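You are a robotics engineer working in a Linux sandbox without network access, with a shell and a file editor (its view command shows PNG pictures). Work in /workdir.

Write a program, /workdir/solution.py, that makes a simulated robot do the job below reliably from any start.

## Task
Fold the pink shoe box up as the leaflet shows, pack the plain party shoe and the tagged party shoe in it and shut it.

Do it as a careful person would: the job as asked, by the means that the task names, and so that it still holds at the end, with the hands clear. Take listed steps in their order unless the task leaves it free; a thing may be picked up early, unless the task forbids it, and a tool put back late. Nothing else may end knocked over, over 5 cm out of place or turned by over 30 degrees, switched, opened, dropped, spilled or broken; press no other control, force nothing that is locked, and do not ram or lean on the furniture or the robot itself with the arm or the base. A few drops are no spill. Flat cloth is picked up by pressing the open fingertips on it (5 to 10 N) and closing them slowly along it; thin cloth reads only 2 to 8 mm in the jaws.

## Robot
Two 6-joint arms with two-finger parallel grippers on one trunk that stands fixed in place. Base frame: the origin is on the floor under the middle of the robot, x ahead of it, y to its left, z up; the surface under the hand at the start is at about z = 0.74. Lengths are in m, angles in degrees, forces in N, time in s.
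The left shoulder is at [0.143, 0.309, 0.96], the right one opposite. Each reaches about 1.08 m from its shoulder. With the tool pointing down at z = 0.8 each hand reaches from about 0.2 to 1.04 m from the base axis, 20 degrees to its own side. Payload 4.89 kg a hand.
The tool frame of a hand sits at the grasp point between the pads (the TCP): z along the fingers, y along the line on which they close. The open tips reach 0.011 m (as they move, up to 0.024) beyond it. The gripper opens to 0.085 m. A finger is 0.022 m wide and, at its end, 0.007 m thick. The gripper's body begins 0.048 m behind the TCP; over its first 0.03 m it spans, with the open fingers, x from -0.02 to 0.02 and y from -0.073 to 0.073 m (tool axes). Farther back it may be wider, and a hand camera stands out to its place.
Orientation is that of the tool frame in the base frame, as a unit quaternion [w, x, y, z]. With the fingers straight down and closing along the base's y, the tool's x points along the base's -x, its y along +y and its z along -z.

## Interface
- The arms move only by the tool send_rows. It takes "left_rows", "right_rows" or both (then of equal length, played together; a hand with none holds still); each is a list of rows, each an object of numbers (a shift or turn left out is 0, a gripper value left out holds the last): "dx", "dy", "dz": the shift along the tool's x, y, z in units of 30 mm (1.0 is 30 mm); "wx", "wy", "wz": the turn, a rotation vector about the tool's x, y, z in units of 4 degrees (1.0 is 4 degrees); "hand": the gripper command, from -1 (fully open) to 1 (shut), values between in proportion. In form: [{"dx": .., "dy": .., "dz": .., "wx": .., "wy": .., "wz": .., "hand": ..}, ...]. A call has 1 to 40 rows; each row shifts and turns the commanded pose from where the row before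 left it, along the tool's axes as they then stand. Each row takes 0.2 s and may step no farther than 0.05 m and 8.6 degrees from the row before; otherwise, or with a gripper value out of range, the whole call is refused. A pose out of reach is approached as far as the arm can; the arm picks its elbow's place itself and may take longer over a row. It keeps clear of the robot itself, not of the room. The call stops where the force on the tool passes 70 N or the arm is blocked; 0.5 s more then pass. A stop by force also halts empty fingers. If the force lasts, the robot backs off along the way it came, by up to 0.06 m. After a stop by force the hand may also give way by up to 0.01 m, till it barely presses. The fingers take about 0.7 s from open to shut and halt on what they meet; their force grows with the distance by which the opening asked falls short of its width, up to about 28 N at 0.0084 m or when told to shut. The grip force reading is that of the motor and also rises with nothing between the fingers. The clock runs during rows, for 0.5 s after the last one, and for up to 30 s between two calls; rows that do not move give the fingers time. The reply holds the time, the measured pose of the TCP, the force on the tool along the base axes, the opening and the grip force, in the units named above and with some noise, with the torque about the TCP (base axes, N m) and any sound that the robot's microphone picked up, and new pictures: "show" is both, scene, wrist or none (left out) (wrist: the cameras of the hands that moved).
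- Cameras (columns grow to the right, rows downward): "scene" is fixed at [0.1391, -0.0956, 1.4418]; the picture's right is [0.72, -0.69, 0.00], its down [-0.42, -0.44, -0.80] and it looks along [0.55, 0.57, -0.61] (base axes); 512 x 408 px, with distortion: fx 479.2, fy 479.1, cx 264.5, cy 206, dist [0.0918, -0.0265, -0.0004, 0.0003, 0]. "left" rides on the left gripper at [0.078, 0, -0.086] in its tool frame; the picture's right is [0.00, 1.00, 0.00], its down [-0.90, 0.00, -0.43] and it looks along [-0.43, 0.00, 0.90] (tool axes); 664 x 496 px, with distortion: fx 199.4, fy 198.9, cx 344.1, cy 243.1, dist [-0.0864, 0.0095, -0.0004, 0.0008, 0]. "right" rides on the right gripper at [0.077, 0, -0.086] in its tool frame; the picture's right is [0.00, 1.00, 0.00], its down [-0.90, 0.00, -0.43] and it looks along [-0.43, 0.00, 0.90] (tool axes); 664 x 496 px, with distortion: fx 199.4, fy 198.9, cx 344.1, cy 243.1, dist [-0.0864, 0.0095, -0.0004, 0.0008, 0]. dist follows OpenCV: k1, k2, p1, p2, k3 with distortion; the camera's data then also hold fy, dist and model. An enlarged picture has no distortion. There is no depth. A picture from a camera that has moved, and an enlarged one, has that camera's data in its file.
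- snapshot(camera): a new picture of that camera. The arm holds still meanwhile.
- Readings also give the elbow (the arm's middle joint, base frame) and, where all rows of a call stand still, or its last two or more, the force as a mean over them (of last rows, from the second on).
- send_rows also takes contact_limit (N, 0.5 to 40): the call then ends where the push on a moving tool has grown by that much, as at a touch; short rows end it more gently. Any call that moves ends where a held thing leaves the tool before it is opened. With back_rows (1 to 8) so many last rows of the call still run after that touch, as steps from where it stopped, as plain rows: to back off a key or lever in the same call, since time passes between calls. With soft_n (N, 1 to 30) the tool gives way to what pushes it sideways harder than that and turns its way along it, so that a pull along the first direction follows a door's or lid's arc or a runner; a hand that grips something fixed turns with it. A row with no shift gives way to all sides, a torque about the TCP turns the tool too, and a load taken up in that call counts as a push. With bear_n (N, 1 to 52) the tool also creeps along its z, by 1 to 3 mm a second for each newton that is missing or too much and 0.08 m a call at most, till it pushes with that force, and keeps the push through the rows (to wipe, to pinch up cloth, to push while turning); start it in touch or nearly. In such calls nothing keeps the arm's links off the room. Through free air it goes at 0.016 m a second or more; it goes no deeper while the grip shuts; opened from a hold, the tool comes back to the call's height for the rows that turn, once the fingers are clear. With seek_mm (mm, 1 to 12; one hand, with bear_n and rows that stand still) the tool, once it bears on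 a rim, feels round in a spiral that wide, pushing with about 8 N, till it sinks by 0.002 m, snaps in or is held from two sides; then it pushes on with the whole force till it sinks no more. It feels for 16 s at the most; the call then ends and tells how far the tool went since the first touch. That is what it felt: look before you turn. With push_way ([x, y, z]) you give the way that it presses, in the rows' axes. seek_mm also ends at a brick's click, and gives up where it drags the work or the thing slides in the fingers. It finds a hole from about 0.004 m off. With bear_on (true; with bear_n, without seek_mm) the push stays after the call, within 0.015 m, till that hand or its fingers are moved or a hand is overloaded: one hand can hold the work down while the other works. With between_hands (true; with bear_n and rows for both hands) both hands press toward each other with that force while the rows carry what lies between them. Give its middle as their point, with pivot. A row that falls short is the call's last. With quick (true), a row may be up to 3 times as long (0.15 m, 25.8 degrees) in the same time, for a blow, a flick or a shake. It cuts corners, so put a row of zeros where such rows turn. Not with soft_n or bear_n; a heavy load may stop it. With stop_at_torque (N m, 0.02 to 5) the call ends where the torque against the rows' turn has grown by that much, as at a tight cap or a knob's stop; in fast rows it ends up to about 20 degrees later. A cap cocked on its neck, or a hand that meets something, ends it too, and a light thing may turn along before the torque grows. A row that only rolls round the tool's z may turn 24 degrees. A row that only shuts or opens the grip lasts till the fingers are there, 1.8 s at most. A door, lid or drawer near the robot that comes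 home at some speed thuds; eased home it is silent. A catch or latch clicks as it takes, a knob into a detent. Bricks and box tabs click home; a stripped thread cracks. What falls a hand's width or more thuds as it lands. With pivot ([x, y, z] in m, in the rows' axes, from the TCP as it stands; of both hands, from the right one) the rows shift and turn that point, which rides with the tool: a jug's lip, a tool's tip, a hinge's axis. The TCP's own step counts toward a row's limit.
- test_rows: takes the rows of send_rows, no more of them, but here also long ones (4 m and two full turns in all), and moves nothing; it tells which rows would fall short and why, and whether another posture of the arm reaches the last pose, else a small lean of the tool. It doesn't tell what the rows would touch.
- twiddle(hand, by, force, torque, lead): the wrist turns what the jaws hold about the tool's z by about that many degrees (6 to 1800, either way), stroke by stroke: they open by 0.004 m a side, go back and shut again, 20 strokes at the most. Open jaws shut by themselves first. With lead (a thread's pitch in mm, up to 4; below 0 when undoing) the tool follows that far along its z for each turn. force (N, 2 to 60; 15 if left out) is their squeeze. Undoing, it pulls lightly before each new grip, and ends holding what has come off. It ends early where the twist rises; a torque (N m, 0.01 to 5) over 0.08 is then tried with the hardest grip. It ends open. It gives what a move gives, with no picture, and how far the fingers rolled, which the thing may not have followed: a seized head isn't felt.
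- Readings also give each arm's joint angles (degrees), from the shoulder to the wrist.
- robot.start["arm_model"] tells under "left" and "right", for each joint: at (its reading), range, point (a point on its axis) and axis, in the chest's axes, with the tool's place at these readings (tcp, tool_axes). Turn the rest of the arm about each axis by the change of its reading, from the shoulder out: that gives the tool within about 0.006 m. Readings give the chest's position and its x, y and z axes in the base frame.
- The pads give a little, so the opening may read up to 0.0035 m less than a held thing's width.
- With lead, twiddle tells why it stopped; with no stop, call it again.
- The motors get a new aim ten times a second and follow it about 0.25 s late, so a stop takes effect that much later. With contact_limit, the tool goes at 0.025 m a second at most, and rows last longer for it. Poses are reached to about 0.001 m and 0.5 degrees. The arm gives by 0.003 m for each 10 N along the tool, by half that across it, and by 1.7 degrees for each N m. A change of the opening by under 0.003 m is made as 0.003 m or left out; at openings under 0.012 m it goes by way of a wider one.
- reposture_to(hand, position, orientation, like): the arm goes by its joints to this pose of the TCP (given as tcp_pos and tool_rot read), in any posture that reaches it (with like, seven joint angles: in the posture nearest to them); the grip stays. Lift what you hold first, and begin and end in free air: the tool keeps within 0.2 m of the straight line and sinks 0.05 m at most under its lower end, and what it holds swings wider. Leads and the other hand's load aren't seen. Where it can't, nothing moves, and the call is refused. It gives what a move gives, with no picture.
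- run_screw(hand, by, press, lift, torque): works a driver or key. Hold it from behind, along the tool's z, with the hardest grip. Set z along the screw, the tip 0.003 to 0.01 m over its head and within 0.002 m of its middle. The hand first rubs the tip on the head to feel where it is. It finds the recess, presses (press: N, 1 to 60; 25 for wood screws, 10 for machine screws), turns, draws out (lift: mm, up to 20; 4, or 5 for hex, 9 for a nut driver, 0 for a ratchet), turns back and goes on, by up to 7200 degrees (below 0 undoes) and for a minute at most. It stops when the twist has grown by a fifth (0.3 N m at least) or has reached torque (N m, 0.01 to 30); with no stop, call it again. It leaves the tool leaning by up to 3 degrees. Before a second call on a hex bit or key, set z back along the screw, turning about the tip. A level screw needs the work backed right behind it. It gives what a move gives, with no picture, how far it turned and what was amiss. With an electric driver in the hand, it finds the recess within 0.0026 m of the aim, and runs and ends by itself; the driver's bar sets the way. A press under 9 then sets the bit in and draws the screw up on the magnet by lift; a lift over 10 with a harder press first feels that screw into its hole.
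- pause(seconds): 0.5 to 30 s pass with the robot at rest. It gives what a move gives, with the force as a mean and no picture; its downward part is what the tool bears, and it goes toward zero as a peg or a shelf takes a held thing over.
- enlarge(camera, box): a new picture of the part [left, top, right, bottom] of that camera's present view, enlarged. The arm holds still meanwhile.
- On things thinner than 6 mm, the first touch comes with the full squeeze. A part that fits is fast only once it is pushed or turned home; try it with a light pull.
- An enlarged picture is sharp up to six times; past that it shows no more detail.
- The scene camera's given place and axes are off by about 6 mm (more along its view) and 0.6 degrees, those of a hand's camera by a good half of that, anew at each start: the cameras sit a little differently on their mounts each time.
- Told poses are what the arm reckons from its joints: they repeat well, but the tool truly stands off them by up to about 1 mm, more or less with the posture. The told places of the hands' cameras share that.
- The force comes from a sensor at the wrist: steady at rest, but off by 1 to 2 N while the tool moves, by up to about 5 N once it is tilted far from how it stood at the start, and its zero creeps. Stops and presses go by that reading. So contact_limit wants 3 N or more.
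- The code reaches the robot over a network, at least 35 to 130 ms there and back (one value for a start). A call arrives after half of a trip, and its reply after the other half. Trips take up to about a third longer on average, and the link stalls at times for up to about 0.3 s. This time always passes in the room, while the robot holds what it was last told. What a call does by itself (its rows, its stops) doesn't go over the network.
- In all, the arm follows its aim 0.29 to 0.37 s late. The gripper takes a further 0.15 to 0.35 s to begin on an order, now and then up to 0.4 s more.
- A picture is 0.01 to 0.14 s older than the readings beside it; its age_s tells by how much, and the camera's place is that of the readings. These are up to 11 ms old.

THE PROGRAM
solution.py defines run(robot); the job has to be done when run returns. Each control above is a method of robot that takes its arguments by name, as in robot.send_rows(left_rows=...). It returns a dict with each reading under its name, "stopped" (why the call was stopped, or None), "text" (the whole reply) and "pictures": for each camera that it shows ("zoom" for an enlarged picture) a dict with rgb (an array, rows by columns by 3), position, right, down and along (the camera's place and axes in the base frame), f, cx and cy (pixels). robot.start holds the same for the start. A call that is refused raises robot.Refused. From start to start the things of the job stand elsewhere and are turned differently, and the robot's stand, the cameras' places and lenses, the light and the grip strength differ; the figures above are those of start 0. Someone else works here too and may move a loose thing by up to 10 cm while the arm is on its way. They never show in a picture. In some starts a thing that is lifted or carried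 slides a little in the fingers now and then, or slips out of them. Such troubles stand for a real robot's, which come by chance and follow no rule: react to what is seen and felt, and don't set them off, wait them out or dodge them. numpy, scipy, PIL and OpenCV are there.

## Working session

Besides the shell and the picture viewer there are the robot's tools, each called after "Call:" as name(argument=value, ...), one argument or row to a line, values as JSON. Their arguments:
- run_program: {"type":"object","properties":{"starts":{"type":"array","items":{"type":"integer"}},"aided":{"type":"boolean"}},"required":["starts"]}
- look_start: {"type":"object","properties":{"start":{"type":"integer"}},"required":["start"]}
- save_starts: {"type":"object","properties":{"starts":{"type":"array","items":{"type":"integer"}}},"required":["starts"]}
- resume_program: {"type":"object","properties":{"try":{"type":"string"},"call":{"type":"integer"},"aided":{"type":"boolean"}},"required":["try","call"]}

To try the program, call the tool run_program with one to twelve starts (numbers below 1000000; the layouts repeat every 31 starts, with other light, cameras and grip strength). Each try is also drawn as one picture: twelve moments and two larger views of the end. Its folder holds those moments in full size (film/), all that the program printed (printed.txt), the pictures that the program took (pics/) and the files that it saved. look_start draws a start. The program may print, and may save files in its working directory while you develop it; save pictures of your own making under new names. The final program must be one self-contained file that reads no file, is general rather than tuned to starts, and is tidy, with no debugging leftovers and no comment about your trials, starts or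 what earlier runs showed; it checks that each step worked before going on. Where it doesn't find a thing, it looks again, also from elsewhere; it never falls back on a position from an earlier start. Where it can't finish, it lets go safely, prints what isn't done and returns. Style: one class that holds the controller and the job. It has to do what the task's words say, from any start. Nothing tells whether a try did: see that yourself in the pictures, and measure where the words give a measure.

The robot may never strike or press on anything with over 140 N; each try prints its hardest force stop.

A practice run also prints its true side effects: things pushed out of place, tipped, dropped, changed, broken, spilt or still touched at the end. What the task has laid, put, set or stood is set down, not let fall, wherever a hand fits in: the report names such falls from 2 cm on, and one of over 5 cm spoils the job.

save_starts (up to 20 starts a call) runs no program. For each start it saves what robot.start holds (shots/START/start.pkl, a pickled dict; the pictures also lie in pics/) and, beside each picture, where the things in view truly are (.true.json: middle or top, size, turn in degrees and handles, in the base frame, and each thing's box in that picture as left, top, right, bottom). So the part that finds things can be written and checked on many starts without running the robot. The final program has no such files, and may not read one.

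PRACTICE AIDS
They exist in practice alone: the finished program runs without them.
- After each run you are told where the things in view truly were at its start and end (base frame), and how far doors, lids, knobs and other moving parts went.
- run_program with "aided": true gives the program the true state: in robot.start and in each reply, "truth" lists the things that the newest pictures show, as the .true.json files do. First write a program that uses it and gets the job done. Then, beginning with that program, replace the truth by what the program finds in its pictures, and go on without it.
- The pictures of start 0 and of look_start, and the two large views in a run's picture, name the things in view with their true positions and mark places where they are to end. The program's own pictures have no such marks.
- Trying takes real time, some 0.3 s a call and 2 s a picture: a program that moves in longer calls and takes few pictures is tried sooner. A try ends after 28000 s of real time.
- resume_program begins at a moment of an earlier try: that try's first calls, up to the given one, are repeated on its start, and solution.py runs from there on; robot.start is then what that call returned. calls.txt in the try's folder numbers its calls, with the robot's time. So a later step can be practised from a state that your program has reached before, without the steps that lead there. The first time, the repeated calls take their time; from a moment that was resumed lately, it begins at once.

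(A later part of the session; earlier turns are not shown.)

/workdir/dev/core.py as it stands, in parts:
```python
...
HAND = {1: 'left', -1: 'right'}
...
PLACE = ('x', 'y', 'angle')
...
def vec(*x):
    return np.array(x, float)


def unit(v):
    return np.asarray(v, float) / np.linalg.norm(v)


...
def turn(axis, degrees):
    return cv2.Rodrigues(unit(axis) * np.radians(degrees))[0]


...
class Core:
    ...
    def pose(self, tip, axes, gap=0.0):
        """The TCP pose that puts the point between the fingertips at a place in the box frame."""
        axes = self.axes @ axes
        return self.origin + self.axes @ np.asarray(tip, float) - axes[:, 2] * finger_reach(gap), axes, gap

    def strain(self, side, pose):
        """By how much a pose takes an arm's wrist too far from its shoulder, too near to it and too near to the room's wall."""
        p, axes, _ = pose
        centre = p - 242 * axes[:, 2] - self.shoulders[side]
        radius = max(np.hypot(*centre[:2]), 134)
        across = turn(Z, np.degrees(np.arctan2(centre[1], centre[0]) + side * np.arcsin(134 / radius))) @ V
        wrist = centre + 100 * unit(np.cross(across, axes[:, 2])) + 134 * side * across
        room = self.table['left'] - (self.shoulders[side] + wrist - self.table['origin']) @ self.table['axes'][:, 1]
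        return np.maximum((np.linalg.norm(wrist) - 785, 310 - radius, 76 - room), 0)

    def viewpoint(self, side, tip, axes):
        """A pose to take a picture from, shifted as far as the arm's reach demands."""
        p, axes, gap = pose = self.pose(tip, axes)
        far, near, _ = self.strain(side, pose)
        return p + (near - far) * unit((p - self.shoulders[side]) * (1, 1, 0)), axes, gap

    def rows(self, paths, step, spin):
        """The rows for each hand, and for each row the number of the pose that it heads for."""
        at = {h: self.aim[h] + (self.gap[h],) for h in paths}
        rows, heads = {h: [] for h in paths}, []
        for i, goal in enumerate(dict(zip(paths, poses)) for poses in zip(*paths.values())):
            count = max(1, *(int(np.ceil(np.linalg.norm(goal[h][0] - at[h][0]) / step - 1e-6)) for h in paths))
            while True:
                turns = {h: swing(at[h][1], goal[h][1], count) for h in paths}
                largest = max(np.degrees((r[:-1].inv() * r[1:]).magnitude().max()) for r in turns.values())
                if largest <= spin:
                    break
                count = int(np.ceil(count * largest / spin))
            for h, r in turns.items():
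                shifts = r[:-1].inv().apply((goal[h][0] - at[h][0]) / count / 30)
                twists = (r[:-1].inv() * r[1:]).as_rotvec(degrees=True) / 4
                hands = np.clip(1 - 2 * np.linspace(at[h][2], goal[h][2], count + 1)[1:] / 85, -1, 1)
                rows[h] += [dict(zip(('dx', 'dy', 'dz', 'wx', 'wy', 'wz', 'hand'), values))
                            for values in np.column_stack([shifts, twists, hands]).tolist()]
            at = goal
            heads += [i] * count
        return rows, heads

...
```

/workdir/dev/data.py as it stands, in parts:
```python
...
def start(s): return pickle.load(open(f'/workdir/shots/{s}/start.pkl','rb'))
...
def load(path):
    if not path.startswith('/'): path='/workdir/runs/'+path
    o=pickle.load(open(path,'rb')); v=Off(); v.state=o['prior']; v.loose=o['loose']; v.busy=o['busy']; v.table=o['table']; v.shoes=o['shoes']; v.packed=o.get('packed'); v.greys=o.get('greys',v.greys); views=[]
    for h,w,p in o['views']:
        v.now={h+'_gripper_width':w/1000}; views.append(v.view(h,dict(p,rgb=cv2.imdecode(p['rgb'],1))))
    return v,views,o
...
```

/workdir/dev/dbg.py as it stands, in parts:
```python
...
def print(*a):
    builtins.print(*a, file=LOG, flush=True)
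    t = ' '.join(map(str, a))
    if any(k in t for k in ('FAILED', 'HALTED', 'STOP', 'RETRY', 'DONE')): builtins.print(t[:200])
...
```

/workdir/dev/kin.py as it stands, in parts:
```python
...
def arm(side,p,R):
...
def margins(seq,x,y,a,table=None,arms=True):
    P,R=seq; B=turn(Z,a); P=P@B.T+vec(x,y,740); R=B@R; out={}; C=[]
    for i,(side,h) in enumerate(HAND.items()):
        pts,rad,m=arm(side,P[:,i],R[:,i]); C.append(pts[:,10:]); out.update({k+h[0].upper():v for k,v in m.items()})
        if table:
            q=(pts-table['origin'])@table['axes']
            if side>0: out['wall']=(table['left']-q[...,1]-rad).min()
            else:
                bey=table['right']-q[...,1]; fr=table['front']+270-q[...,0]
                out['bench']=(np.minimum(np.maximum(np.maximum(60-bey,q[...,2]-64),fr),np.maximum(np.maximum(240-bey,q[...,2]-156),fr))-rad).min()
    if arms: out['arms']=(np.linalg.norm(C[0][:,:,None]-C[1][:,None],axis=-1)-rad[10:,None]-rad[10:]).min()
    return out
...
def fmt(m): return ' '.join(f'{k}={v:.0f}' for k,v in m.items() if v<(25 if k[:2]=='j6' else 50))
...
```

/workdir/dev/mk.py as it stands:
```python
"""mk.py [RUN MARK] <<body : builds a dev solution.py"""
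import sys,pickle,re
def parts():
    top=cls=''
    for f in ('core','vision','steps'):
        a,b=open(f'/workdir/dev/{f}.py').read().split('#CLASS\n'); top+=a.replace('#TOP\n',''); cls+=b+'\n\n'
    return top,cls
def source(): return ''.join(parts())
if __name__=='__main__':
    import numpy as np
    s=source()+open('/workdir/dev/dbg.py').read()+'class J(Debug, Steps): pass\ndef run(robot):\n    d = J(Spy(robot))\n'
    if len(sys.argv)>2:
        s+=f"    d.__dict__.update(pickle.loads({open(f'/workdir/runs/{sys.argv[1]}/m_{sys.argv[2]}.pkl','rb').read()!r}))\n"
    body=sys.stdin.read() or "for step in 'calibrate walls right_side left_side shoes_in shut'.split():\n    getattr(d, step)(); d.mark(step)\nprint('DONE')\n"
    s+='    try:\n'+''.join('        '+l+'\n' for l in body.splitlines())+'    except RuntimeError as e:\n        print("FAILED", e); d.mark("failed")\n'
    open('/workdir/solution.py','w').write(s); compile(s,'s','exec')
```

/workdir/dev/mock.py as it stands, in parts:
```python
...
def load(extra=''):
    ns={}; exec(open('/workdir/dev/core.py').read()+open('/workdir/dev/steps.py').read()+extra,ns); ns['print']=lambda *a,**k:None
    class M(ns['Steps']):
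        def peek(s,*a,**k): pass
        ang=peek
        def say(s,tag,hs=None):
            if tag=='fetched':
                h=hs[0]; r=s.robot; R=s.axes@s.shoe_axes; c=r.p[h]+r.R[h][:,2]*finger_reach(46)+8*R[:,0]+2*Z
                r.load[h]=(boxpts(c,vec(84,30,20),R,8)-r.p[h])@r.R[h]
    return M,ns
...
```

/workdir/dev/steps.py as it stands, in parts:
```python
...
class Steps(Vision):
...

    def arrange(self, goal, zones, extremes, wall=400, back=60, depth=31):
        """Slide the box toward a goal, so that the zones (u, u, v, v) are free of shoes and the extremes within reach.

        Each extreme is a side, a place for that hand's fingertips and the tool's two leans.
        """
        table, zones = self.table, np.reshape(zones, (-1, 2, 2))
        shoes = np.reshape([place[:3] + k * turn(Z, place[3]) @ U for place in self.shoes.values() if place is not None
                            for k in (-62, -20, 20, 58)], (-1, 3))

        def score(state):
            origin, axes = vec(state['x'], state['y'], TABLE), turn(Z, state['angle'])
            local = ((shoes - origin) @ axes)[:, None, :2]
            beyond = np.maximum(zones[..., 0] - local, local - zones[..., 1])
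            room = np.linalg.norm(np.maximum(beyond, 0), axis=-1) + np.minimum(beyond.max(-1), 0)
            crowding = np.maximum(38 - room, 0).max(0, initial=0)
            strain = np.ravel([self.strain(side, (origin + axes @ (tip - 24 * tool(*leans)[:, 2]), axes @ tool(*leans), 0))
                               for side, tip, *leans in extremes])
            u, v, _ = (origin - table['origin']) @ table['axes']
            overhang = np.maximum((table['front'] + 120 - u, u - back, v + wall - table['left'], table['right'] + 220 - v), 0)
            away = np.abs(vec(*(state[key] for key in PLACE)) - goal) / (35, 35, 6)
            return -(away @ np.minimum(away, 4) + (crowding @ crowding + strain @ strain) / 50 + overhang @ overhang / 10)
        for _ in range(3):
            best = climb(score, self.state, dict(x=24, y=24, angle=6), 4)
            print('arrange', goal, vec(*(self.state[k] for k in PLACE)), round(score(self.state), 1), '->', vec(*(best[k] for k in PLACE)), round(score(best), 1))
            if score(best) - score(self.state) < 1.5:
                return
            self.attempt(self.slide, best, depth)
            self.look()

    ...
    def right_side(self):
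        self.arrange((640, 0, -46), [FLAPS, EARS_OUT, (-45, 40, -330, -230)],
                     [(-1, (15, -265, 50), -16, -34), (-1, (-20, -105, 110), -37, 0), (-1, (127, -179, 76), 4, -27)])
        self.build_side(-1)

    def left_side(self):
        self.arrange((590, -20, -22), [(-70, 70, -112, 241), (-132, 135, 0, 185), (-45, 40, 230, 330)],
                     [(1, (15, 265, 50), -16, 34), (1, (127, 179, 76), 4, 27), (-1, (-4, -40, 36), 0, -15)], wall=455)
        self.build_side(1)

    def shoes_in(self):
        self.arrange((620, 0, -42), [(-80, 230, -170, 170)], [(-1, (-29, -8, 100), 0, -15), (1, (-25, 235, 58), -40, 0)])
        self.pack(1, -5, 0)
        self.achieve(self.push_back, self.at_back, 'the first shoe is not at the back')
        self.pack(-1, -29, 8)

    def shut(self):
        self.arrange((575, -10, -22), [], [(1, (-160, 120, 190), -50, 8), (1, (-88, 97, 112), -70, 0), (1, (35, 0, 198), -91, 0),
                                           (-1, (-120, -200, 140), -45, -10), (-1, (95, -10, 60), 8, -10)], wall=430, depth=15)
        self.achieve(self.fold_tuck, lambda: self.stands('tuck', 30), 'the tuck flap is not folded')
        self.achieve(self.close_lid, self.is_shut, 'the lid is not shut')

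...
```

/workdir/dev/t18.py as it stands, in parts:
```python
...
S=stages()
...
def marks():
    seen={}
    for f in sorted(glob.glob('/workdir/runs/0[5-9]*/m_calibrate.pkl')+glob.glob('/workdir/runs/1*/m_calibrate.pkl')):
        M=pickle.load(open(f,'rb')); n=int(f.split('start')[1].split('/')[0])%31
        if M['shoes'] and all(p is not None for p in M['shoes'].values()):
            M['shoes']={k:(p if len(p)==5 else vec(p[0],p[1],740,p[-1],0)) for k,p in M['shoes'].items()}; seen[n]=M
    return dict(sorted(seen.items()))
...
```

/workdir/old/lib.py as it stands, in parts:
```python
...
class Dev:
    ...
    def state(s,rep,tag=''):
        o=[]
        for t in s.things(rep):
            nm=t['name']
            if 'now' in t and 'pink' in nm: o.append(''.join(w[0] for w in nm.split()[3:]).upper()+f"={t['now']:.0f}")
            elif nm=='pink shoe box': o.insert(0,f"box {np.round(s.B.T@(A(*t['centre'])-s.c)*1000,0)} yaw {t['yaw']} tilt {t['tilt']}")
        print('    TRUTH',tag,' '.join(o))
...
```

Call:
run_program(
  starts=[0,33],
  aided=true,
)

```text
start 0: the program ran to its end; ended at 270 s after 125 calls; force stops 0; side effects: none; picture: runs/070_start0/film.png
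truly, at the start (base frame, m): pink shoe box middle [0.549, 0.478, 0.741], turned -88.0 degrees; plain party shoe middle [0.742, 0.73, 0.76], turned 25.0 degrees; pink shoe box inside top [0.553, 0.478, 0.743], turned -88.0 degrees; tagged party shoe middle [0.647, 0.184, 0.76], turned 17.0 degrees; pink shoe box left outer wall middle [0.543, 0.618, 0.741], turned to 0.0 degrees (shut 90.0, open 0.0); pink shoe box left front ear middle [0.444, 0.61, 0.741], turned to -0.0 degrees (shut 90.0, open 0.0); leather sole middle [0.775, -0.055, 0.782], turned 180.0 degrees; pink shoe box left wall top middle [0.542, 0.652, 0.741], turned to 0.0 degrees (shut 90.0, open 0.0); pink shoe box left inner wall middle [0.541, 0.687, 0.741], turned to 0.0 degrees (shut 90.0, open 0.0); pink shoe box front wall middle [0.448, 0.474, 0.741], turned to 0.0 degrees (shut 90.0, open 0.0); pink shoe box left back ear middle [0.643, 0.617, 0.741], turned to 0.0 degrees (shut 90.0, open 0.0); unsoled court shoe middle [0.775, -0.179, 0.83], turned -180.0 degrees; sole rest middle [0.775, -0.03, 0.77], turned -180.0 degrees; pink shoe box back wall middle [0.649, 0.482, 0.741], turned to -0.0 degrees (shut 90.0, open 0.0); steel shank middle [0.815, 0.023, 0.779], turned 180.0 degrees; pink shoe box right inner wall middle [0.557, 0.269, 0.741], turned to 0.0 degrees (shut 90.0, open 0.0)
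truly, at the end (base frame, m): pink shoe box middle [0.548, 0.361, 0.741], turned -136.0 degrees; plain party shoe middle [0.748, 0.729, 0.76], turned 30.0 degrees; pink shoe box inside top [0.55, 0.358, 0.743], turned -136.0 degrees; tagged party shoe middle [0.647, 0.184, 0.76], turned 17.0 degrees; pink shoe box right lid wing middle [0.507, 0.229, 0.874], turned to 1.0 degrees (shut 90.0, open 0.0); pink shoe box tuck flap middle [0.593, 0.315, 0.967], turned to 1.4 degrees (shut 90.0, open 0.0); pink shoe box left lid wing middle [0.68, 0.397, 0.874], turned to 1.0 degrees (shut 90.0, open 0.0); pink shoe box lid middle [0.594, 0.313, 0.872], turned to 0.1 degrees (shut 90.0, open 0.0); pink shoe box left front ear middle [0.589, 0.512, 0.771], turned to -18.1 degrees (shut 90.0, open 0.0); pink shoe box right back ear middle [0.51, 0.209, 0.772], turned to -26.6 degrees (shut 90.0, open 0.0); pink shoe box right front ear middle [0.396, 0.324, 0.771], turned to -18.1 degrees (shut 90.0, open 0.0); pink shoe box left back ear middle [0.7, 0.394, 0.772], turned to -26.6 degrees (shut 90.0, open 0.0); pink shoe box right wall top middle [0.422, 0.239, 0.742], turned to -0.0 degrees (shut 90.0, open 0.0); pink shoe box left wall top middle [0.673, 0.483, 0.742], turned to -0.7 degrees (shut 90.0, open 0.0); pink shoe box right outer wall middle [0.447, 0.263, 0.742], turned to 0.0 degrees (shut 90.0, open 0.0); pink shoe box right inner wall middle [0.398, 0.215, 0.742], turned to -0.0 degrees (shut 90.0, open 0.0)
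truly, parts that move: pink shoe box left outer wall turns from 90 (shut) to 0 (open) degrees: 0 at the start, 0 to 5 on the way, 0.1 at the end; pink shoe box left front ear turns from 90 (shut) to 0 (open) degrees: -0 at the start, -36.3 to -0 on the way, -18.1 at the end; pink shoe box left wall top turns from 90 (shut) to 0 (open) degrees: 0 at the start, -0.8 to 2.3 on the way, -0.7 at the end; pink shoe box left inner wall turns from 90 (shut) to 0 (open) degrees: 0 at the start, 0 to 2 on the way, 0.7 at the end; pink shoe box front wall turns from 90 (shut) to 0 (open) degrees: 0 at the start, 0 to 148.9 on the way, 88.5 at the end; pink shoe box left back ear turns from 90 (shut) to 0 (open) degrees: 0 at the start, -54.9 to 0.1 on the way, -26.6 at the end; pink shoe box back wall turns from 90 (shut) to 0 (open) degrees: -0 at the start, -0.2 to 155.1 on the way, 90.9 at the end; pink shoe box right inner wall turns from 90 (shut) to 0 (open) degrees: 0 at the start, 0 to 0 on the way, -0 at the end
[99] HALTED |l [-6 43 38] F[-0 0 1] w0.0 ## left hand out of reach, approached as far as the arm can: row 5 (row 5: the arm would meet the other arm; short by 0.007 m and 0.0 degrees)
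[105] RETRY the right back ear does not stay in
[109] HALTED |l [-8 46 44] F[-0 0 1] w0.0 ## left hand out of reach, approached as far as the arm can: row 5 (row 5: the arm would meet the other arm; short by 0.013 m and 0.0 degrees)
[115] RETRY the right back ear does not stay in
[119] HALTED |l [-9 49 45] F[-0 0 1] w0.0 ## left hand out of reach, approached as far as the arm can: row 5 (row 5: the arm would meet the other arm; short by 0.016 m and 0.0 degrees)
[125] RETRY the right back ear does not stay in
FAILED the right back ear does not stay in

start 33: the program ran to its end; ended at 732 s after 305 calls; force stops 0; side effects: none; picture: runs/070_start33/film.png
truly, at the start (base frame, m): pink shoe box middle [0.627, -0.085, 0.741], turned -129.0 degrees; plain party shoe middle [0.966, -0.06, 0.76], turned -65.0 degrees; pink shoe box inside top [0.63, -0.087, 0.743], turned -129.0 degrees; tagged party shoe middle [0.564, -0.384, 0.76], turned -53.0 degrees; pink shoe box left front ear middle [0.637, 0.083, 0.741], turned to -0.0 degrees (shut 90.0, open 0.0); pink shoe box front wall middle [0.55, -0.021, 0.741], turned to 0.0 degrees (shut 90.0, open 0.0); pink shoe box left outer wall middle [0.716, 0.023, 0.741], turned to 0.0 degrees (shut 90.0, open 0.0); pink shoe box left wall top middle [0.739, 0.05, 0.741], turned to 0.0 degrees (shut 90.0, open 0.0); pink shoe box right lid wing middle [0.706, -0.306, 0.741], turned to 0.0 degrees (shut 90.0, open 0.0); steel shank middle [0.486, -0.595, 0.779], turned 135.0 degrees; pink shoe box left inner wall middle [0.76, 0.077, 0.741], turned to 0.0 degrees (shut 90.0, open 0.0); pink shoe box right back ear middle [0.618, -0.253, 0.741], turned to 0.0 degrees (shut 90.0, open 0.0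); pink shoe box right inner wall middle [0.494, -0.246, 0.741], turned to 0.0 degrees (shut 90.0, open 0.0); pink shoe box right wall top middle [0.516, -0.22, 0.741], turned to 0.0 degrees (shut 90.0, open 0.0); pink shoe box right front ear middle [0.464, -0.127, 0.741], turned to -0.0 degrees (shut 90.0, open 0.0); leather sole middle [0.403, -0.623, 0.782], turned 135.0 degrees
truly, at the end (base frame, m): pink shoe box right wall top middle [0.576, -0.148, 0.805], turned to 83.4 degrees (shut 90.0, open 0.0); pink shoe box left wall top middle [0.653, 0.048, 0.805], turned to 88.2 degrees (shut 90.0, open 0.0); pink shoe box right lid wing middle [0.578, -0.141, 0.78], turned to 88.9 degrees (shut 90.0, open 0.0); pink shoe box left lid wing middle [0.649, 0.041, 0.78], turned to 87.9 degrees (shut 90.0, open 0.0); pink shoe box right outer wall middle [0.575, -0.151, 0.773], turned to 89.6 degrees (shut 90.0, open 0.0); pink shoe box right inner wall middle [0.578, -0.145, 0.774], turned to 95.9 degrees (shut 90.0, open 0.0); pink shoe box left outer wall middle [0.654, 0.051, 0.773], turned to 89.6 degrees (shut 90.0, open 0.0); pink shoe box left inner wall middle [0.652, 0.045, 0.774], turned to 92.1 degrees (shut 90.0, open 0.0); pink shoe box lid middle [0.615, -0.05, 0.803], turned to 89.8 degrees (shut 90.0, open 0.0); pink shoe box tuck flap middle [0.553, -0.026, 0.774], turned to 89.8 degrees (shut 90.0, open 0.0); pink shoe box front wall middle [0.55, -0.025, 0.773], turned to 89.2 degrees (shut 90.0, open 0.0); pink shoe box back wall middle [0.678, -0.075, 0.773], turned to 91.2 degrees (shut 90.0, open 0.0)
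truly, parts that move: pink shoe box left front ear turns from 90 (shut) to 0 (open) degrees: -0 at the start, -50.5 to 159.3 on the way, 89.6 at the end; pink shoe box front wall turns from 90 (shut) to 0 (open) degrees: 0 at the start, 0 to 152.5 on the way, 89.2 at the end; pink shoe box left outer wall turns from 90 (shut) to 0 (open) degrees: 0 at the start, 0 to 90.5 on the way, 89.6 at the end; pink shoe box left wall top turns from 90 (shut) to 0 (open) degrees: 0 at the start, -0.8 to 93.2 on the way, 88.2 at the end; pink shoe box right lid wing turns from 90 (shut) to 0 (open) degrees: 0 at the start, 0 to 94.8 on the way, 88.9 at the end; pink shoe box left inner wall turns from 90 (shut) to 0 (open) degrees: 0 at the start, 0 to 133 on the way, 92.1 at the end; pink shoe box right back ear turns from 90 (shut) to 0 (open) degrees: 0 at the start, -62.8 to 154 on the way, 89.6 at the end; pink shoe box right inner wall turns from 90 (shut) to 0 (open) degrees: 0 at the start, 0 to 124.5 on the way, 95.9 at the end
[218] down |l [-5 6 23] F[ 1 0 -0] w39.1 STOP in row 10 (left hand): the force on the tool changed by as much as was asked; the commanded pose now lies on the row's line, as far along as the tool got
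DONE
```

```bash
cd /workdir; cat runs/070_start0/log.txt | cut -c1-220
```

```text
[17] look 2187/2232 min0.96 d[5.1 0.1] ERR[ 0.1 -1.8] 0.1
[17] shoe 1.46 [203.5 244.6 0. 20.3 0. ] ERRplain[ 0.7 -2.6 0. ] -3 t0
[17] shoe 1.50 [ 86.2 -296.5 0. 18.7 0. ] ERRtagge[-1.4 -0.5 0. ] 4 t0
=== calibrate [17] t=33
[20] look 390/410 min0.93 d[-0.3 0.5] ERR[-0.3 -1.2] 0.1
lifted 18.8 [-17.9   4.5  11. ] centre -2.3 low -0.7
[36] front bent |l [-25 75 27] F[-6 -0 11] w0.0 err[-1 0 3] |r [ 54 -84 4] F[ 3 -2 39] w0.0 err[4 1 0]
[41] look 719/733 min0.97 d[6.4 0.4] ERR[-0.6 -1.1] -0.3 F=89(89)
arrange (630, 10, -45) [555.5 476.9  -0.3] -914.9 -> [537.5 470.9 -26.5] -84.3
[44] look 591/628 min0.92 d[0.3 0. ] ERR[-0.2 -1.1] -0.3
[52] look 743/762 min0.95 d[1.5 0.4] ERR[ 0.7 -1.3] 0.3
arrange (630, 10, -45) [539.  470.6 -26.7] -84.6 -> [536.  473.6 -26.7] -84.2
[55] look 531/590 min0.89 d[ 0.3 -0.2] ERR[ 1. -1.5] 0.3
[59] NEAR right 45 (104.0, -575.0, 178.0)
[79] back bent |l [-10 206 7] F[-3 -6 36] w0.0 |r [ 21 -31 24] F[ 4 -2 11] w0.0 err[ 2 -1 7]
[84] look 745/808 min0.87 d[-6.8 3.2] ERR[ 0.6 -0.3] -0.4 B=93
=== walls [84] t=207
arrange (640, 0, -46) [534.4 476.5 -25.4] -94.6 -> [549.4 359.5 -45.6] -48.2
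[87] look 524/585 min0.85 d[0.4 0.2] ERR[ 1. -0.] -0.3
[95] look 725/779 min0.87 d[-1.5 -0.7] ERR[ 0.6 -0.8] 0.0
arrange (640, 0, -46) [547.9 360.  -46. ] -48.2 -> [547.9 351.  -48.2] -47.8
[98] look 430/502 min0.84 d[0.1 0.3] ERR[ 0.7 -0.4] 0.0
[99] HALTED |l [-6 43 38] F[-0 0 1] w0.0 ## left hand out of reach, approached as far as the arm can: row 5 (row 5: the arm would meet the other arm; short by 0.007 m and 0.0 degrees)
[105] look 718/781 min0.84 d[0. 0.2] ERR[ 0.6 -0.5] 0.0 RBE=-26(-27)
[105] RETRY the right back ear does not stay in
[108] look 436/501 min0.84 d[-0.3 0.2] ERR[ 0.3 -0.3] -0.0
[109] HALTED |l [-8 46 44] F[-0 0 1] w0.0 ## left hand out of reach, approached as far as the arm can: row 5 (row 5: the arm would meet the other arm; short by 0.013 m and 0.0 degrees)
[115] look 722/763 min0.91 d[-0.3 -0.1] ERR[ 0.3 -0.6] 0.0 RBE=-26(-27)
[115] RETRY the right back ear does not stay in
[118] look 429/496 min0.85 d[0.1 0.2] ERR[ 0.4 -0.5] -0.0
[119] HALTED |l [-9 49 45] F[-0 0 1] w0.0 ## left hand out of reach, approached as far as the arm can: row 5 (row 5: the arm would meet the other arm; short by 0.016 m and 0.0 degrees)
[125] look 723/771 min0.88 d[ 0.3 -0.1] ERR[ 0.6 -0.7] 0.0 RBE=-26(-27)
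[125] RETRY the right back ear does not stay in
FAILED the right back ear does not stay in
=== failed [125] t=270
```

View /workdir/runs/070_start0/film.png

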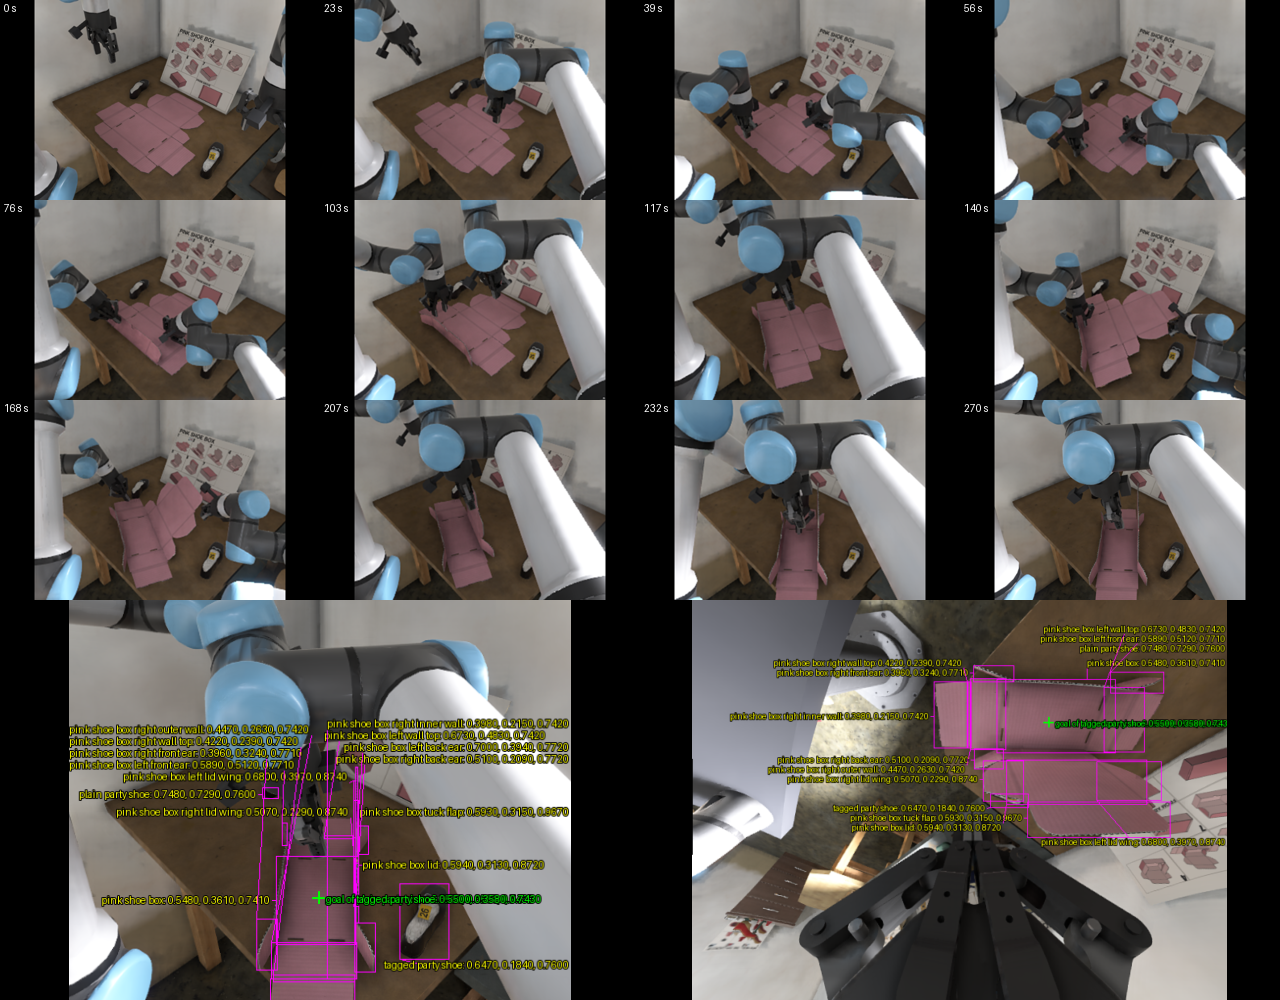

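```bash
cd /workdir/dev; cat > t19.py <<'EOF'
from t18 import *
names='upper elbow fore w12 w2W body palm cam fing'.split()
def arms(seq,x,y,a):
    P,R=seq; B=turn(Z,a); P=P@B.T+vec(x,y,740); R=B@R; C=[]
    for i,side in enumerate(HAND): pts,rad,m=arm(side,P[:,i],R[:,i]); C.append(pts)
    D=np.linalg.norm(C[0][:,:,None]-C[1][:,None],axis=-1)-rad[:,None]-rad
    k=np.unravel_index(D.argmin(),D.shape); return f"{D.min():.0f} step{k[0]}/{len(P)} L:{names[k[1]//5]} R:{names[k[2]//5]} {seq[0][k[0]].round().tolist()}"
if __name__=='__main__':
    print(arms(S['right'],548,360,-46))
    for k,g in dict(pinch=(630,35,-30),back=(630,10,-45),right=(640,0,-46),left=(590,-20,-22),plain0=(620,0,-42),spread=(620,0,-42),tag0=(620,0,-42),shut=(597,-22,-23)).items(): print(k,arms(S[k],*g))
    T=marks()[0]['table']; print({k:round(v) for k,v in T.items() if np.isscalar(v)})
    for k in ('back','right','left','plain0','spread','tag0','shut'):
        for g in ((540,470,-25),(540,430,-10),(540,430,0),(540,400,-15),(540,380,-25),(540,400,10)):
            print(k,g,fmt(margins(S[k],*g,T)),'|',arms(S[k],*g)[:28])
EOF
python3 t19.py
```

```text
-68 step79/205 L:upper R:body [[-4.0, 46.0, 34.0], [-123.0, -198.0, 144.0]]
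pinch 109 step17/32 L:body R:palm [[-72.0, 35.0, 80.0], [9.0, -170.0, 298.0]]
back 59 step78/165 L:body R:fing [[-23.0, -20.0, 33.0], [23.0, -77.0, 229.0]]
right 47 step57/205 L:body R:palm [[-4.0, 46.0, 34.0], [33.0, -72.0, 45.0]]
left 47 step57/203 L:palm R:body [[33.0, 72.0, 45.0], [-4.0, -46.0, 34.0]]
plain0 61 step26/46 L:w2W R:palm [[-5.0, 8.0, 104.0], [9.0, -170.0, 298.0]]
spread 56 step19/33 L:w2W R:palm [[-27.0, -0.0, 121.0], [9.0, -170.0, 298.0]]
tag0 70 step32/45 L:palm R:body [[-44.0, 170.0, 297.0], [-36.0, -8.0, 127.0]]
shut 47 step90/182 L:palm R:palm [[-3.0, 93.0, 137.0], [-3.0, -93.0, 137.0]]
{'angle': 1, 'front': -172, 'back': 496, 'left': 460, 'right': -380}
back (540, 470, -25) j6L=15 farR=6 bench=-25 | 56 step12/165 L:w12 R:cam [[
back (540, 430, -10) farR=-49 bench=-10 | 59 step78/165 L:body R:fing 
back (540, 430, 0) farR=-108 bench=-5 | 59 step78/165 L:body R:fing 
back (540, 400, -15) farR=-0 bench=-35 | 59 step78/165 L:body R:fing 
back (540, 380, -25) j6L=23 bench=-63 | 59 step78/165 L:body R:fing 
back (540, 400, 10) farR=-146 bench=7 | 59 step78/165 L:body R:fing 
right (540, 470, -25) j6L=23 farR=8 arms=47 | -35 step79/205 L:upper R:bod
right (540, 430, -10) bench=42 arms=47 | 47 step57/205 L:body R:palm 
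right (540, 430, 0) arms=47 | 47 step57/205 L:body R:palm 
right (540, 400, -15) bench=21 arms=47 | 47 step57/205 L:body R:palm 
right (540, 380, -25) bench=19 arms=47 | 28 step79/205 L:upper R:body
right (540, 400, 10) farR=27 bench=24 arms=47 | 47 step57/205 L:body R:palm 
left (540, 470, -25) j6L=16 wall=-30 farR=20 arms=47 | 47 step57/203 L:palm R:body 
left (540, 430, -10) wall=11 arms=47 | 47 step57/203 L:palm R:body 
left (540, 430, 0) nearL=41 wall=26 farR=43 arms=47 | 47 step57/203 L:palm R:body 
left (540, 400, -15) wall=30 arms=47 | 47 step57/203 L:palm R:body 
left (540, 380, -25) j6L=23 wall=45 arms=47 | 47 step57/203 L:palm R:body 
left (540, 400, 10) nearL=9 arms=47 | 47 step57/203 L:palm R:body 
plain0 (540, 470, -25) farR=25 arms=19 | 19 step26/46 L:w12 R:palm [[
plain0 (540, 430, -10)  | 51 step26/46 L:w2W R:palm [[
plain0 (540, 430, 0)  | 60 step26/46 L:w2W R:palm [[
plain0 (540, 400, -15) arms=49 | 49 step26/46 L:w2W R:palm [[
plain0 (540, 380, -25) arms=37 | 37 step26/46 L:w12 R:palm [[
plain0 (540, 400, 10)  | 66 step25/46 L:w2W R:palm [[
spread (540, 470, -25) farR=25 arms=19 | 19 step18/33 L:w12 R:palm [[
spread (540, 430, -10) arms=48 | 48 step18/33 L:w2W R:palm [[
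spread (540, 430, 0)  | 55 step19/33 L:w2W R:palm [[
spread (540, 400, -15) arms=46 | 46 step18/33 L:w2W R:palm [[
spread (540, 380, -25) arms=37 | 37 step18/33 L:w12 R:palm [[
spread (540, 400, 10)  | 58 step18/33 L:body R:palm [
tag0 (540, 470, -25) farR=-88 | 70 step32/45 L:palm R:body [
tag0 (540, 430, -10) farR=-45 | 70 step32/45 L:palm R:body [
tag0 (540, 430, 0) farR=-41 | 70 step32/45 L:palm R:body [
tag0 (540, 400, -15) farR=-21 | 70 step32/45 L:palm R:body [
tag0 (540, 380, -25) farR=-9 | 70 step32/45 L:palm R:body [
tag0 (540, 400, 10) farR=-12 | 70 step32/45 L:palm R:body [
shut (540, 470, -25) nearL=34 j6L=5 farR=-53 arms=-9 | -93 step121/182 L:upper R:w2
shut (540, 430, -10) nearL=-42 farR=-61 arms=9 | -61 step118/182 L:upper R:w2
shut (540, 430, 0) nearL=-94 wall=31 farR=-88 arms=23 | -42 step118/182 L:upper R:bo
shut (540, 400, -15) nearL=-34 farR=-25 arms=8 | -63 step118/182 L:upper R:w2
shut (540, 380, -25) nearL=5 j6L=17 farR=18 arms=5 | -68 step121/182 L:upper R:bo
shut (540, 400, 10) nearL=-155 j6L=19 farR=-89 arms=-50 | -91 step101/182 L:elbow R:fo
```

```bash
cd /workdir/dev; sed -i 's/C.append(pts\[:,10:\])/C.append(pts)/; s/-rad\[10:,None\]-rad\[10:\]/-rad[:,None]-rad/' kin.py; cat > t20.py <<'EOF'
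from t18 import *
T=marks()[0]['table']
for k in ('right','left','shut'):
    res=[]
    seq=S[k][0][::3],S[k][1][::3]
    for g in product(range(520,681,30),range(260,461,40),range(-40,21,10)):
        m=margins(seq,*g,T); m['bench']+=20; m['j6L']+=20; m['j6R']+=20; res.append((round(min(m.values())),g,fmt(m)))
    for r in sorted(res)[::-1][:7]: print(k,*r)
EOF
time python3 t20.py
```

```text
right 47 (580, 420, 0) farR=49 arms=47
right 47 (580, 420, -10) arms=47
right 47 (580, 420, -20) arms=47
right 47 (580, 340, -30) bench=47 arms=47
right 47 (550, 420, 0) arms=47
right 47 (550, 420, -10) arms=47
right 47 (550, 380, -10) bench=47 arms=47
left 47 (670, 340, -20) arms=47
left 47 (670, 300, 10) arms=47
left 47 (670, 300, 0) arms=47
left 47 (670, 300, -10) arms=47
left 47 (670, 300, -20) arms=47
left 47 (670, 260, 20) arms=47
left 47 (670, 260, 10) arms=47
shut 42 (640, 260, -30) farR=49 arms=42
shut 26 (670, 260, -30) farR=26 arms=43
shut 25 (670, 260, -40) farL=39 arms=25
shut 24 (640, 260, -20) nearL=28 farR=24 arms=47
shut 23 (640, 300, -30) farR=23 arms=29
shut 23 (640, 260, -40) arms=23
shut 20 (610, 260, -30) arms=20
real	0m4.009s
user	0m3.368s
sys	0m0.842s
```

```bash
cd /workdir/dev; cat > t21.py <<'EOF'
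from t19 import *
P,R=S['right']
for i in range(0,14): print(arms((P[i:i+1],R[i:i+1]),548,360,-46),'|',arms((P[i:i+1],R[i:i+1]),640,0,-46)[:30])
EOF
python3 t21.py; python3 -c "
import pickle;s=pickle.load(open('/workdir/shots/10/start.pkl','rb'));print(s['arm_model']['left'])" | cut -c1-1500
```

```text
103 step0/1 L:upper R:w12 [[-44.0, 164.0, 284.0], [9.0, -170.0, 298.0]] | 211 step0/1 L:palm R:palm [[-4
102 step0/1 L:upper R:w12 [[-43.0, 158.0, 271.0], [9.0, -170.0, 298.0]] | 210 step0/1 L:palm R:palm [[-4
100 step0/1 L:upper R:w12 [[-43.0, 152.0, 259.0], [9.0, -170.0, 298.0]] | 210 step0/1 L:palm R:palm [[-4
98 step0/1 L:upper R:w12 [[-43.0, 145.0, 246.0], [9.0, -170.0, 298.0]] | 211 step0/1 L:palm R:palm [[-4
96 step0/1 L:upper R:w12 [[-42.0, 139.0, 233.0], [9.0, -170.0, 298.0]] | 213 step0/1 L:palm R:palm [[-4
94 step0/1 L:elbow R:body [[-42.0, 133.0, 220.0], [9.0, -170.0, 298.0]] | 214 step0/1 L:w12 R:body [[-42
88 step0/1 L:elbow R:body [[-42.0, 127.0, 207.0], [9.0, -170.0, 298.0]] | 211 step0/1 L:w12 R:body [[-42
82 step0/1 L:elbow R:body [[-41.0, 121.0, 194.0], [9.0, -170.0, 298.0]] | 209 step0/1 L:w12 R:body [[-41
76 step0/1 L:elbow R:body [[-41.0, 115.0, 182.0], [9.0, -170.0, 298.0]] | 203 step0/1 L:w12 R:palm [[-41
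69 step0/1 L:elbow R:body [[-41.0, 108.0, 169.0], [9.0, -170.0, 298.0]] | 197 step0/1 L:w12 R:palm [[-41
62 step0/1 L:elbow R:body [[-40.0, 102.0, 156.0], [9.0, -170.0, 298.0]] | 192 step0/1 L:w12 R:palm [[-40
54 step0/1 L:elbow R:body [[-40.0, 96.0, 143.0], [9.0, -170.0, 298.0]] | 187 step0/1 L:w12 R:palm [[-40
49 step0/1 L:elbow R:body [[-33.0, 86.0, 126.0], [9.0, -170.0, 298.0]] | 175 step0/1 L:w12 R:palm [[-33
42 step0/1 L:elbow R:body [[-26.0, 76.0, 108.0], [9.0, -170.0, 298.0]] | 165 step0/1 L:w12 R:palm [[-26
{'at': [3.21, 18.93, 0.0, 90.58, 109.52, 89.97, 3.19], 'range': [[-170.0, 170.0], [-95.0, 112.0], [0.0, 0.0], [2.0, 164.0], [-66.0, 273.0], [-170.0, 170.0], [-175.0, 175.0]], 'point': [[0.06, 0.42, 0.0], [0.0523, 0.2822, 0.0], [0.0523, 0.2822, 0.0], [0.1973, 0.4053, 0.402], [0.5662, 0.3846, 0.2711], [0.559, 0.2578, 0.2711], [0.6589, 0.2521, 0.1711]], 'axis': [[0.0, 0.0, -1.0], [0.056, 0.9984, 0.0], [0.0, 0.0, 0.0], [0.056, 0.9984, 0.0], [-0.056, -0.9984, 0.0], [0.9984, -0.056, 0.0001], [0.0, 0.0005, 1.0]], 'slides': [False, False, False, False, False, False, False], 'tcp': [0.6589, 0.252, 0.029], 'tool_axes': [[-1.0, 0.0003, 0.0], [0.0003, 1.0, -0.0005], [0.0, -0.0005, -1.0]]}
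```

```bash
cd /workdir/dev; python3 - <<'EOF'
import re
s=open('core.py').read()
old=s[s.index('    def strain('):s.index('    def rows(')]
new='''    def strain(self, side, pose):
        """By how much a pose takes a wrist too far from its shoulder, and too near to it, to the other and to the room's wall."""
        p, axes, _ = pose
        centre, across = (p - 242 * axes[:, 2] - self.shoulders[s] for s in (side, -side))
        radius = max(np.hypot(*centre[:2]), 134)
        aside = turn(Z, np.degrees(np.arctan2(centre[1], centre[0]) + side * np.arcsin(134 / radius))) @ V
        wrist = centre + 100 * unit(np.cross(aside, axes[:, 2])) + 134 * side * aside
        room = self.table['left'] - (self.shoulders[side] + wrist - self.table['origin']) @ self.table['axes'][:, 1]
        return np.maximum((np.linalg.norm(wrist) - 785, 310 - radius, 320 - np.hypot(*across[:2]), 76 - room), 0)

    def viewpoint(self, side, tip, axes):
        """A pose to take a picture from, shifted as far as the arm's reach demands."""
        p, axes, gap = pose = self.pose(tip, axes)
        far, near, *_ = self.strain(side, pose)
        return p + (near - far) * unit((p - self.shoulders[side]) * (1, 1, 0)), axes, gap

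'''
open('core.py','w').write(s.replace(old,new))
s=open('steps.py').read()
s=s.replace("away = np.abs(vec(*(state[key] for key in PLACE)) - goal) / (35, 35, 6)","away = np.abs(vec(*(state[key] for key in PLACE)) - goal - table['angle'] * Z) / (35, 35, 6)")
for a,b in (('(630, 10, -45)','(630, 10, 0)'),('(640, 0, -46)','(640, 0, 0)'),('(590, -20, -22)','(590, -20, 23)'),('(620, 0, -42)','(620, 0, 3)'),('(575, -10, -22)','(575, -10, 23)')): s=s.replace(a,b)
s=s.replace("(-1, (127, -179, 76), 4, -27)])","(-1, (127, -179, 76), 4, -27),\n                      (-1, (-118, -190, 120), -12, -15)])")
open('steps.py','w').write(s)
EOF
python3 t18.py
```

```text
0 front(549,476,2) | back(498,437,-16) farR=12 bench=-18| right(573,446,-12) | left(576,317,23) nearL=-16| lshoe0/0 | rshoe20/0 | shut(615,311,-20) nearL=14 farR=1
1 front(677,-87,-19) | back(638,-63,-44) | right(674,-27,-45) | left(626,-75,-22) | lshoe45/0 farL=-9 wall=7| rshoe0/0 | shut(629,-72,-23) 
2 front(627,-86,-39) | back(627,-8,-47) | right(636,-14,-37) | left(585,-44,-22) wall=2| lshoe35/10 | rshoe0/0 | shut(597,-32,-22) 
3 front(615,1,-71) | back(615,19,-46) | right(645,-5,-41) bench=5| left(591,-20,-22) | lshoe0/0 | rshoe0/0 | shut(597,-20,-25) 
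4 front(564,-63,-32) | back(615,9,-45) | right(621,6,-35) | left(576,-30,-22) wall=6| lshoe15/0 | rshoe0/0 | shut(597,-21,-24) 
5 front(692,69,-65) | back(635,30,-45) bench=3| right(635,30,-45) | left(590,-21,-22) | lshoe40/0 | rshoe0/0 | shut(596,-15,-26) 
6 front(691,47,-58) | back(631,29,-42) | right(631,29,-42) bench=7| left(589,-19,-21) | lshoe5/5 | rshoe0/0 | shut(601,-19,-23) 
7 front(691,-4,-54) | back(646,14,-45) | right(646,14,-45) | left(610,-22,-22) | lshoe40/0 | rshoe0/0 | shut(613,-19,-22) 
8 front(700,-57,-28) | back(667,-33,-44) | right(667,-33,-44) | left(622,-78,-21) | lshoe25/5 wall=5| rshoe0/0 | shut(640,-60,-21) 
9 front(674,-140,-59) | back(674,-92,-44) | right(695,-71,-43) | left(641,-125,-22) wall=9| lshoe45/0 | rshoe0/0 | shut(665,-101,-22) 
10 front(660,-12,-36) | back(633,0,-46) | right(651,0,-46) | left(609,-24,-22) | lshoe20/5 | rshoe0/0 | shut(609,-24,-22) 
11 front(535,-46,-26) | back(589,26,-45) | right(619,14,-35) | left(586,-34,-22) wall=4| lshoe0/5 | rshoe0/0 | shut(595,-28,-23) 
12 front(665,12,-66) | back(632,0,-45) bench=10| right(650,0,-45) | left(596,-33,-22) | lshoe45/0 | rshoe0/0 | shut(608,-21,-22) 
13 front(665,-37,-59) | back(641,11,-45) | right(641,11,-45) | left(596,-34,-22) | lshoe40/0 | rshoe0/0 | shut(602,-25,-22) 
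14 front(704,85,-53) | back(632,34,-44) | right(632,34,-44) bench=9| left(590,-20,-23) | lshoe30/0 | rshoe0/0 | shut(599,-20,-24) 
15 front(628,34,-30) | back(649,61,-23) | right(712,34,-15) | left(616,4,-23) | lshoe25/0 | rshoe0/0 | shut(604,-17,-22) 
```

```bash
cd /workdir/dev; python3 - <<'EOF'
s=open('steps.py').read()
s=s.replace("away = np.abs(vec(*(state[key] for key in PLACE)) - goal - table['angle'] * Z) / (35, 35, 6)","away = np.abs(vec(*(state[key] for key in PLACE)) - goal - max(state['y'] - 80, 0) / 12 * Z) / (35, 35, 6)")
for a,b in (('(630, 10, -45)','(630, 10, 0)'),('(640, 0, -46)','(640, 0, 0)'),('(590, -20, -22)','(590, -20, 23)'),('(620, 0, -42)','(620, 0, 3)'),('(575, -10, -22)','(575, -10, 23)')): s=s.replace(b,a)
open('steps.py','w').write(s)
EOF
python3 t18.py | head -1;  sed -i "s| - max(state\['y'\] - 80, 0) / 12 \* Z) / (35| ) / (35|; s|- goal ) /|- goal) /|" steps.py; grep -n "away =" steps.py; python3 t18.py | head -1; for t in 340 360; do sed -i "s/3[0-9]0 - np.hypot(\*across/$t - np.hypot(*across/" core.py; python3 t18.py | head -1; done
```

```text
0 front(549,476,2) | back(498,446,-17) farR=14 bench=-19| right(588,446,-16) | left(570,323,-2) | lshoe0/0 | rshoe20/0 | shut(615,311,-20) nearL=14 farR=1
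136:            away = np.abs(vec(*(state[key] for key in PLACE)) - goal) / (35, 35, 6)
0 front(549,476,2) | back(534,473,-26) farR=15 bench=-26| right(591,443,-21) | left(573,323,-21) | lshoe0/0 | rshoe20/0 | shut(615,311,-20) nearL=18 farR=3
0 front(549,476,2) | back(534,473,-26) farR=15 bench=-26| right(603,443,-19) | left(579,323,-23) | lshoe0/0 | rshoe20/0 | shut(618,308,-19) nearL=13 farR=-1
0 front(549,476,2) | back(534,473,-26) farR=15 bench=-26| right(609,446,-17) farR=19| left(576,326,-23) | lshoe0/0 | rshoe20/0 | shut(618,308,-18) nearL=9 farR=-3
```

```bash
cd /workdir/dev; sed -i "s/3[0-9]0 - np.hypot(\*across/325 - np.hypot(*across/" core.py; python3 - <<'EOF'
s=open('steps.py').read()
s=s.replace("def arrange(self, goal, zones, extremes, wall=400, back=60, depth=31):","def arrange(self, goal, zones, extremes, left=400, right=220, back=60, depth=31):")
s=s.replace("v + wall - table['left'], table['right'] + 220 - v)","v + left - table['left'], table['right'] + right - v)")
s=s.replace("wall=455","left=455").replace("wall=430, depth=15","left=430, right=165, depth=15")
open('steps.py','w').write(s)
EOF
python3 t18.py | cut -c1-200 | awk -F'|' '{print $1 "|" $3 "|" $7}' | head -5; cd ..; python3 dev/mk.py </dev/null
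```

```text
0 front(549,476,2) | right(597,434,-23) | shut(615,260,-23) nearL=19
1 front(677,-87,-19) | right(674,-27,-46) | shut(638,-63,-22) 
2 front(627,-86,-39) | right(636,-14,-37) | shut(597,-32,-22) 
3 front(615,1,-71) | right(654,-11,-44) | shut(597,-23,-23) 
4 front(564,-63,-32) | right(621,6,-36) | shut(597,-21,-24) 
```

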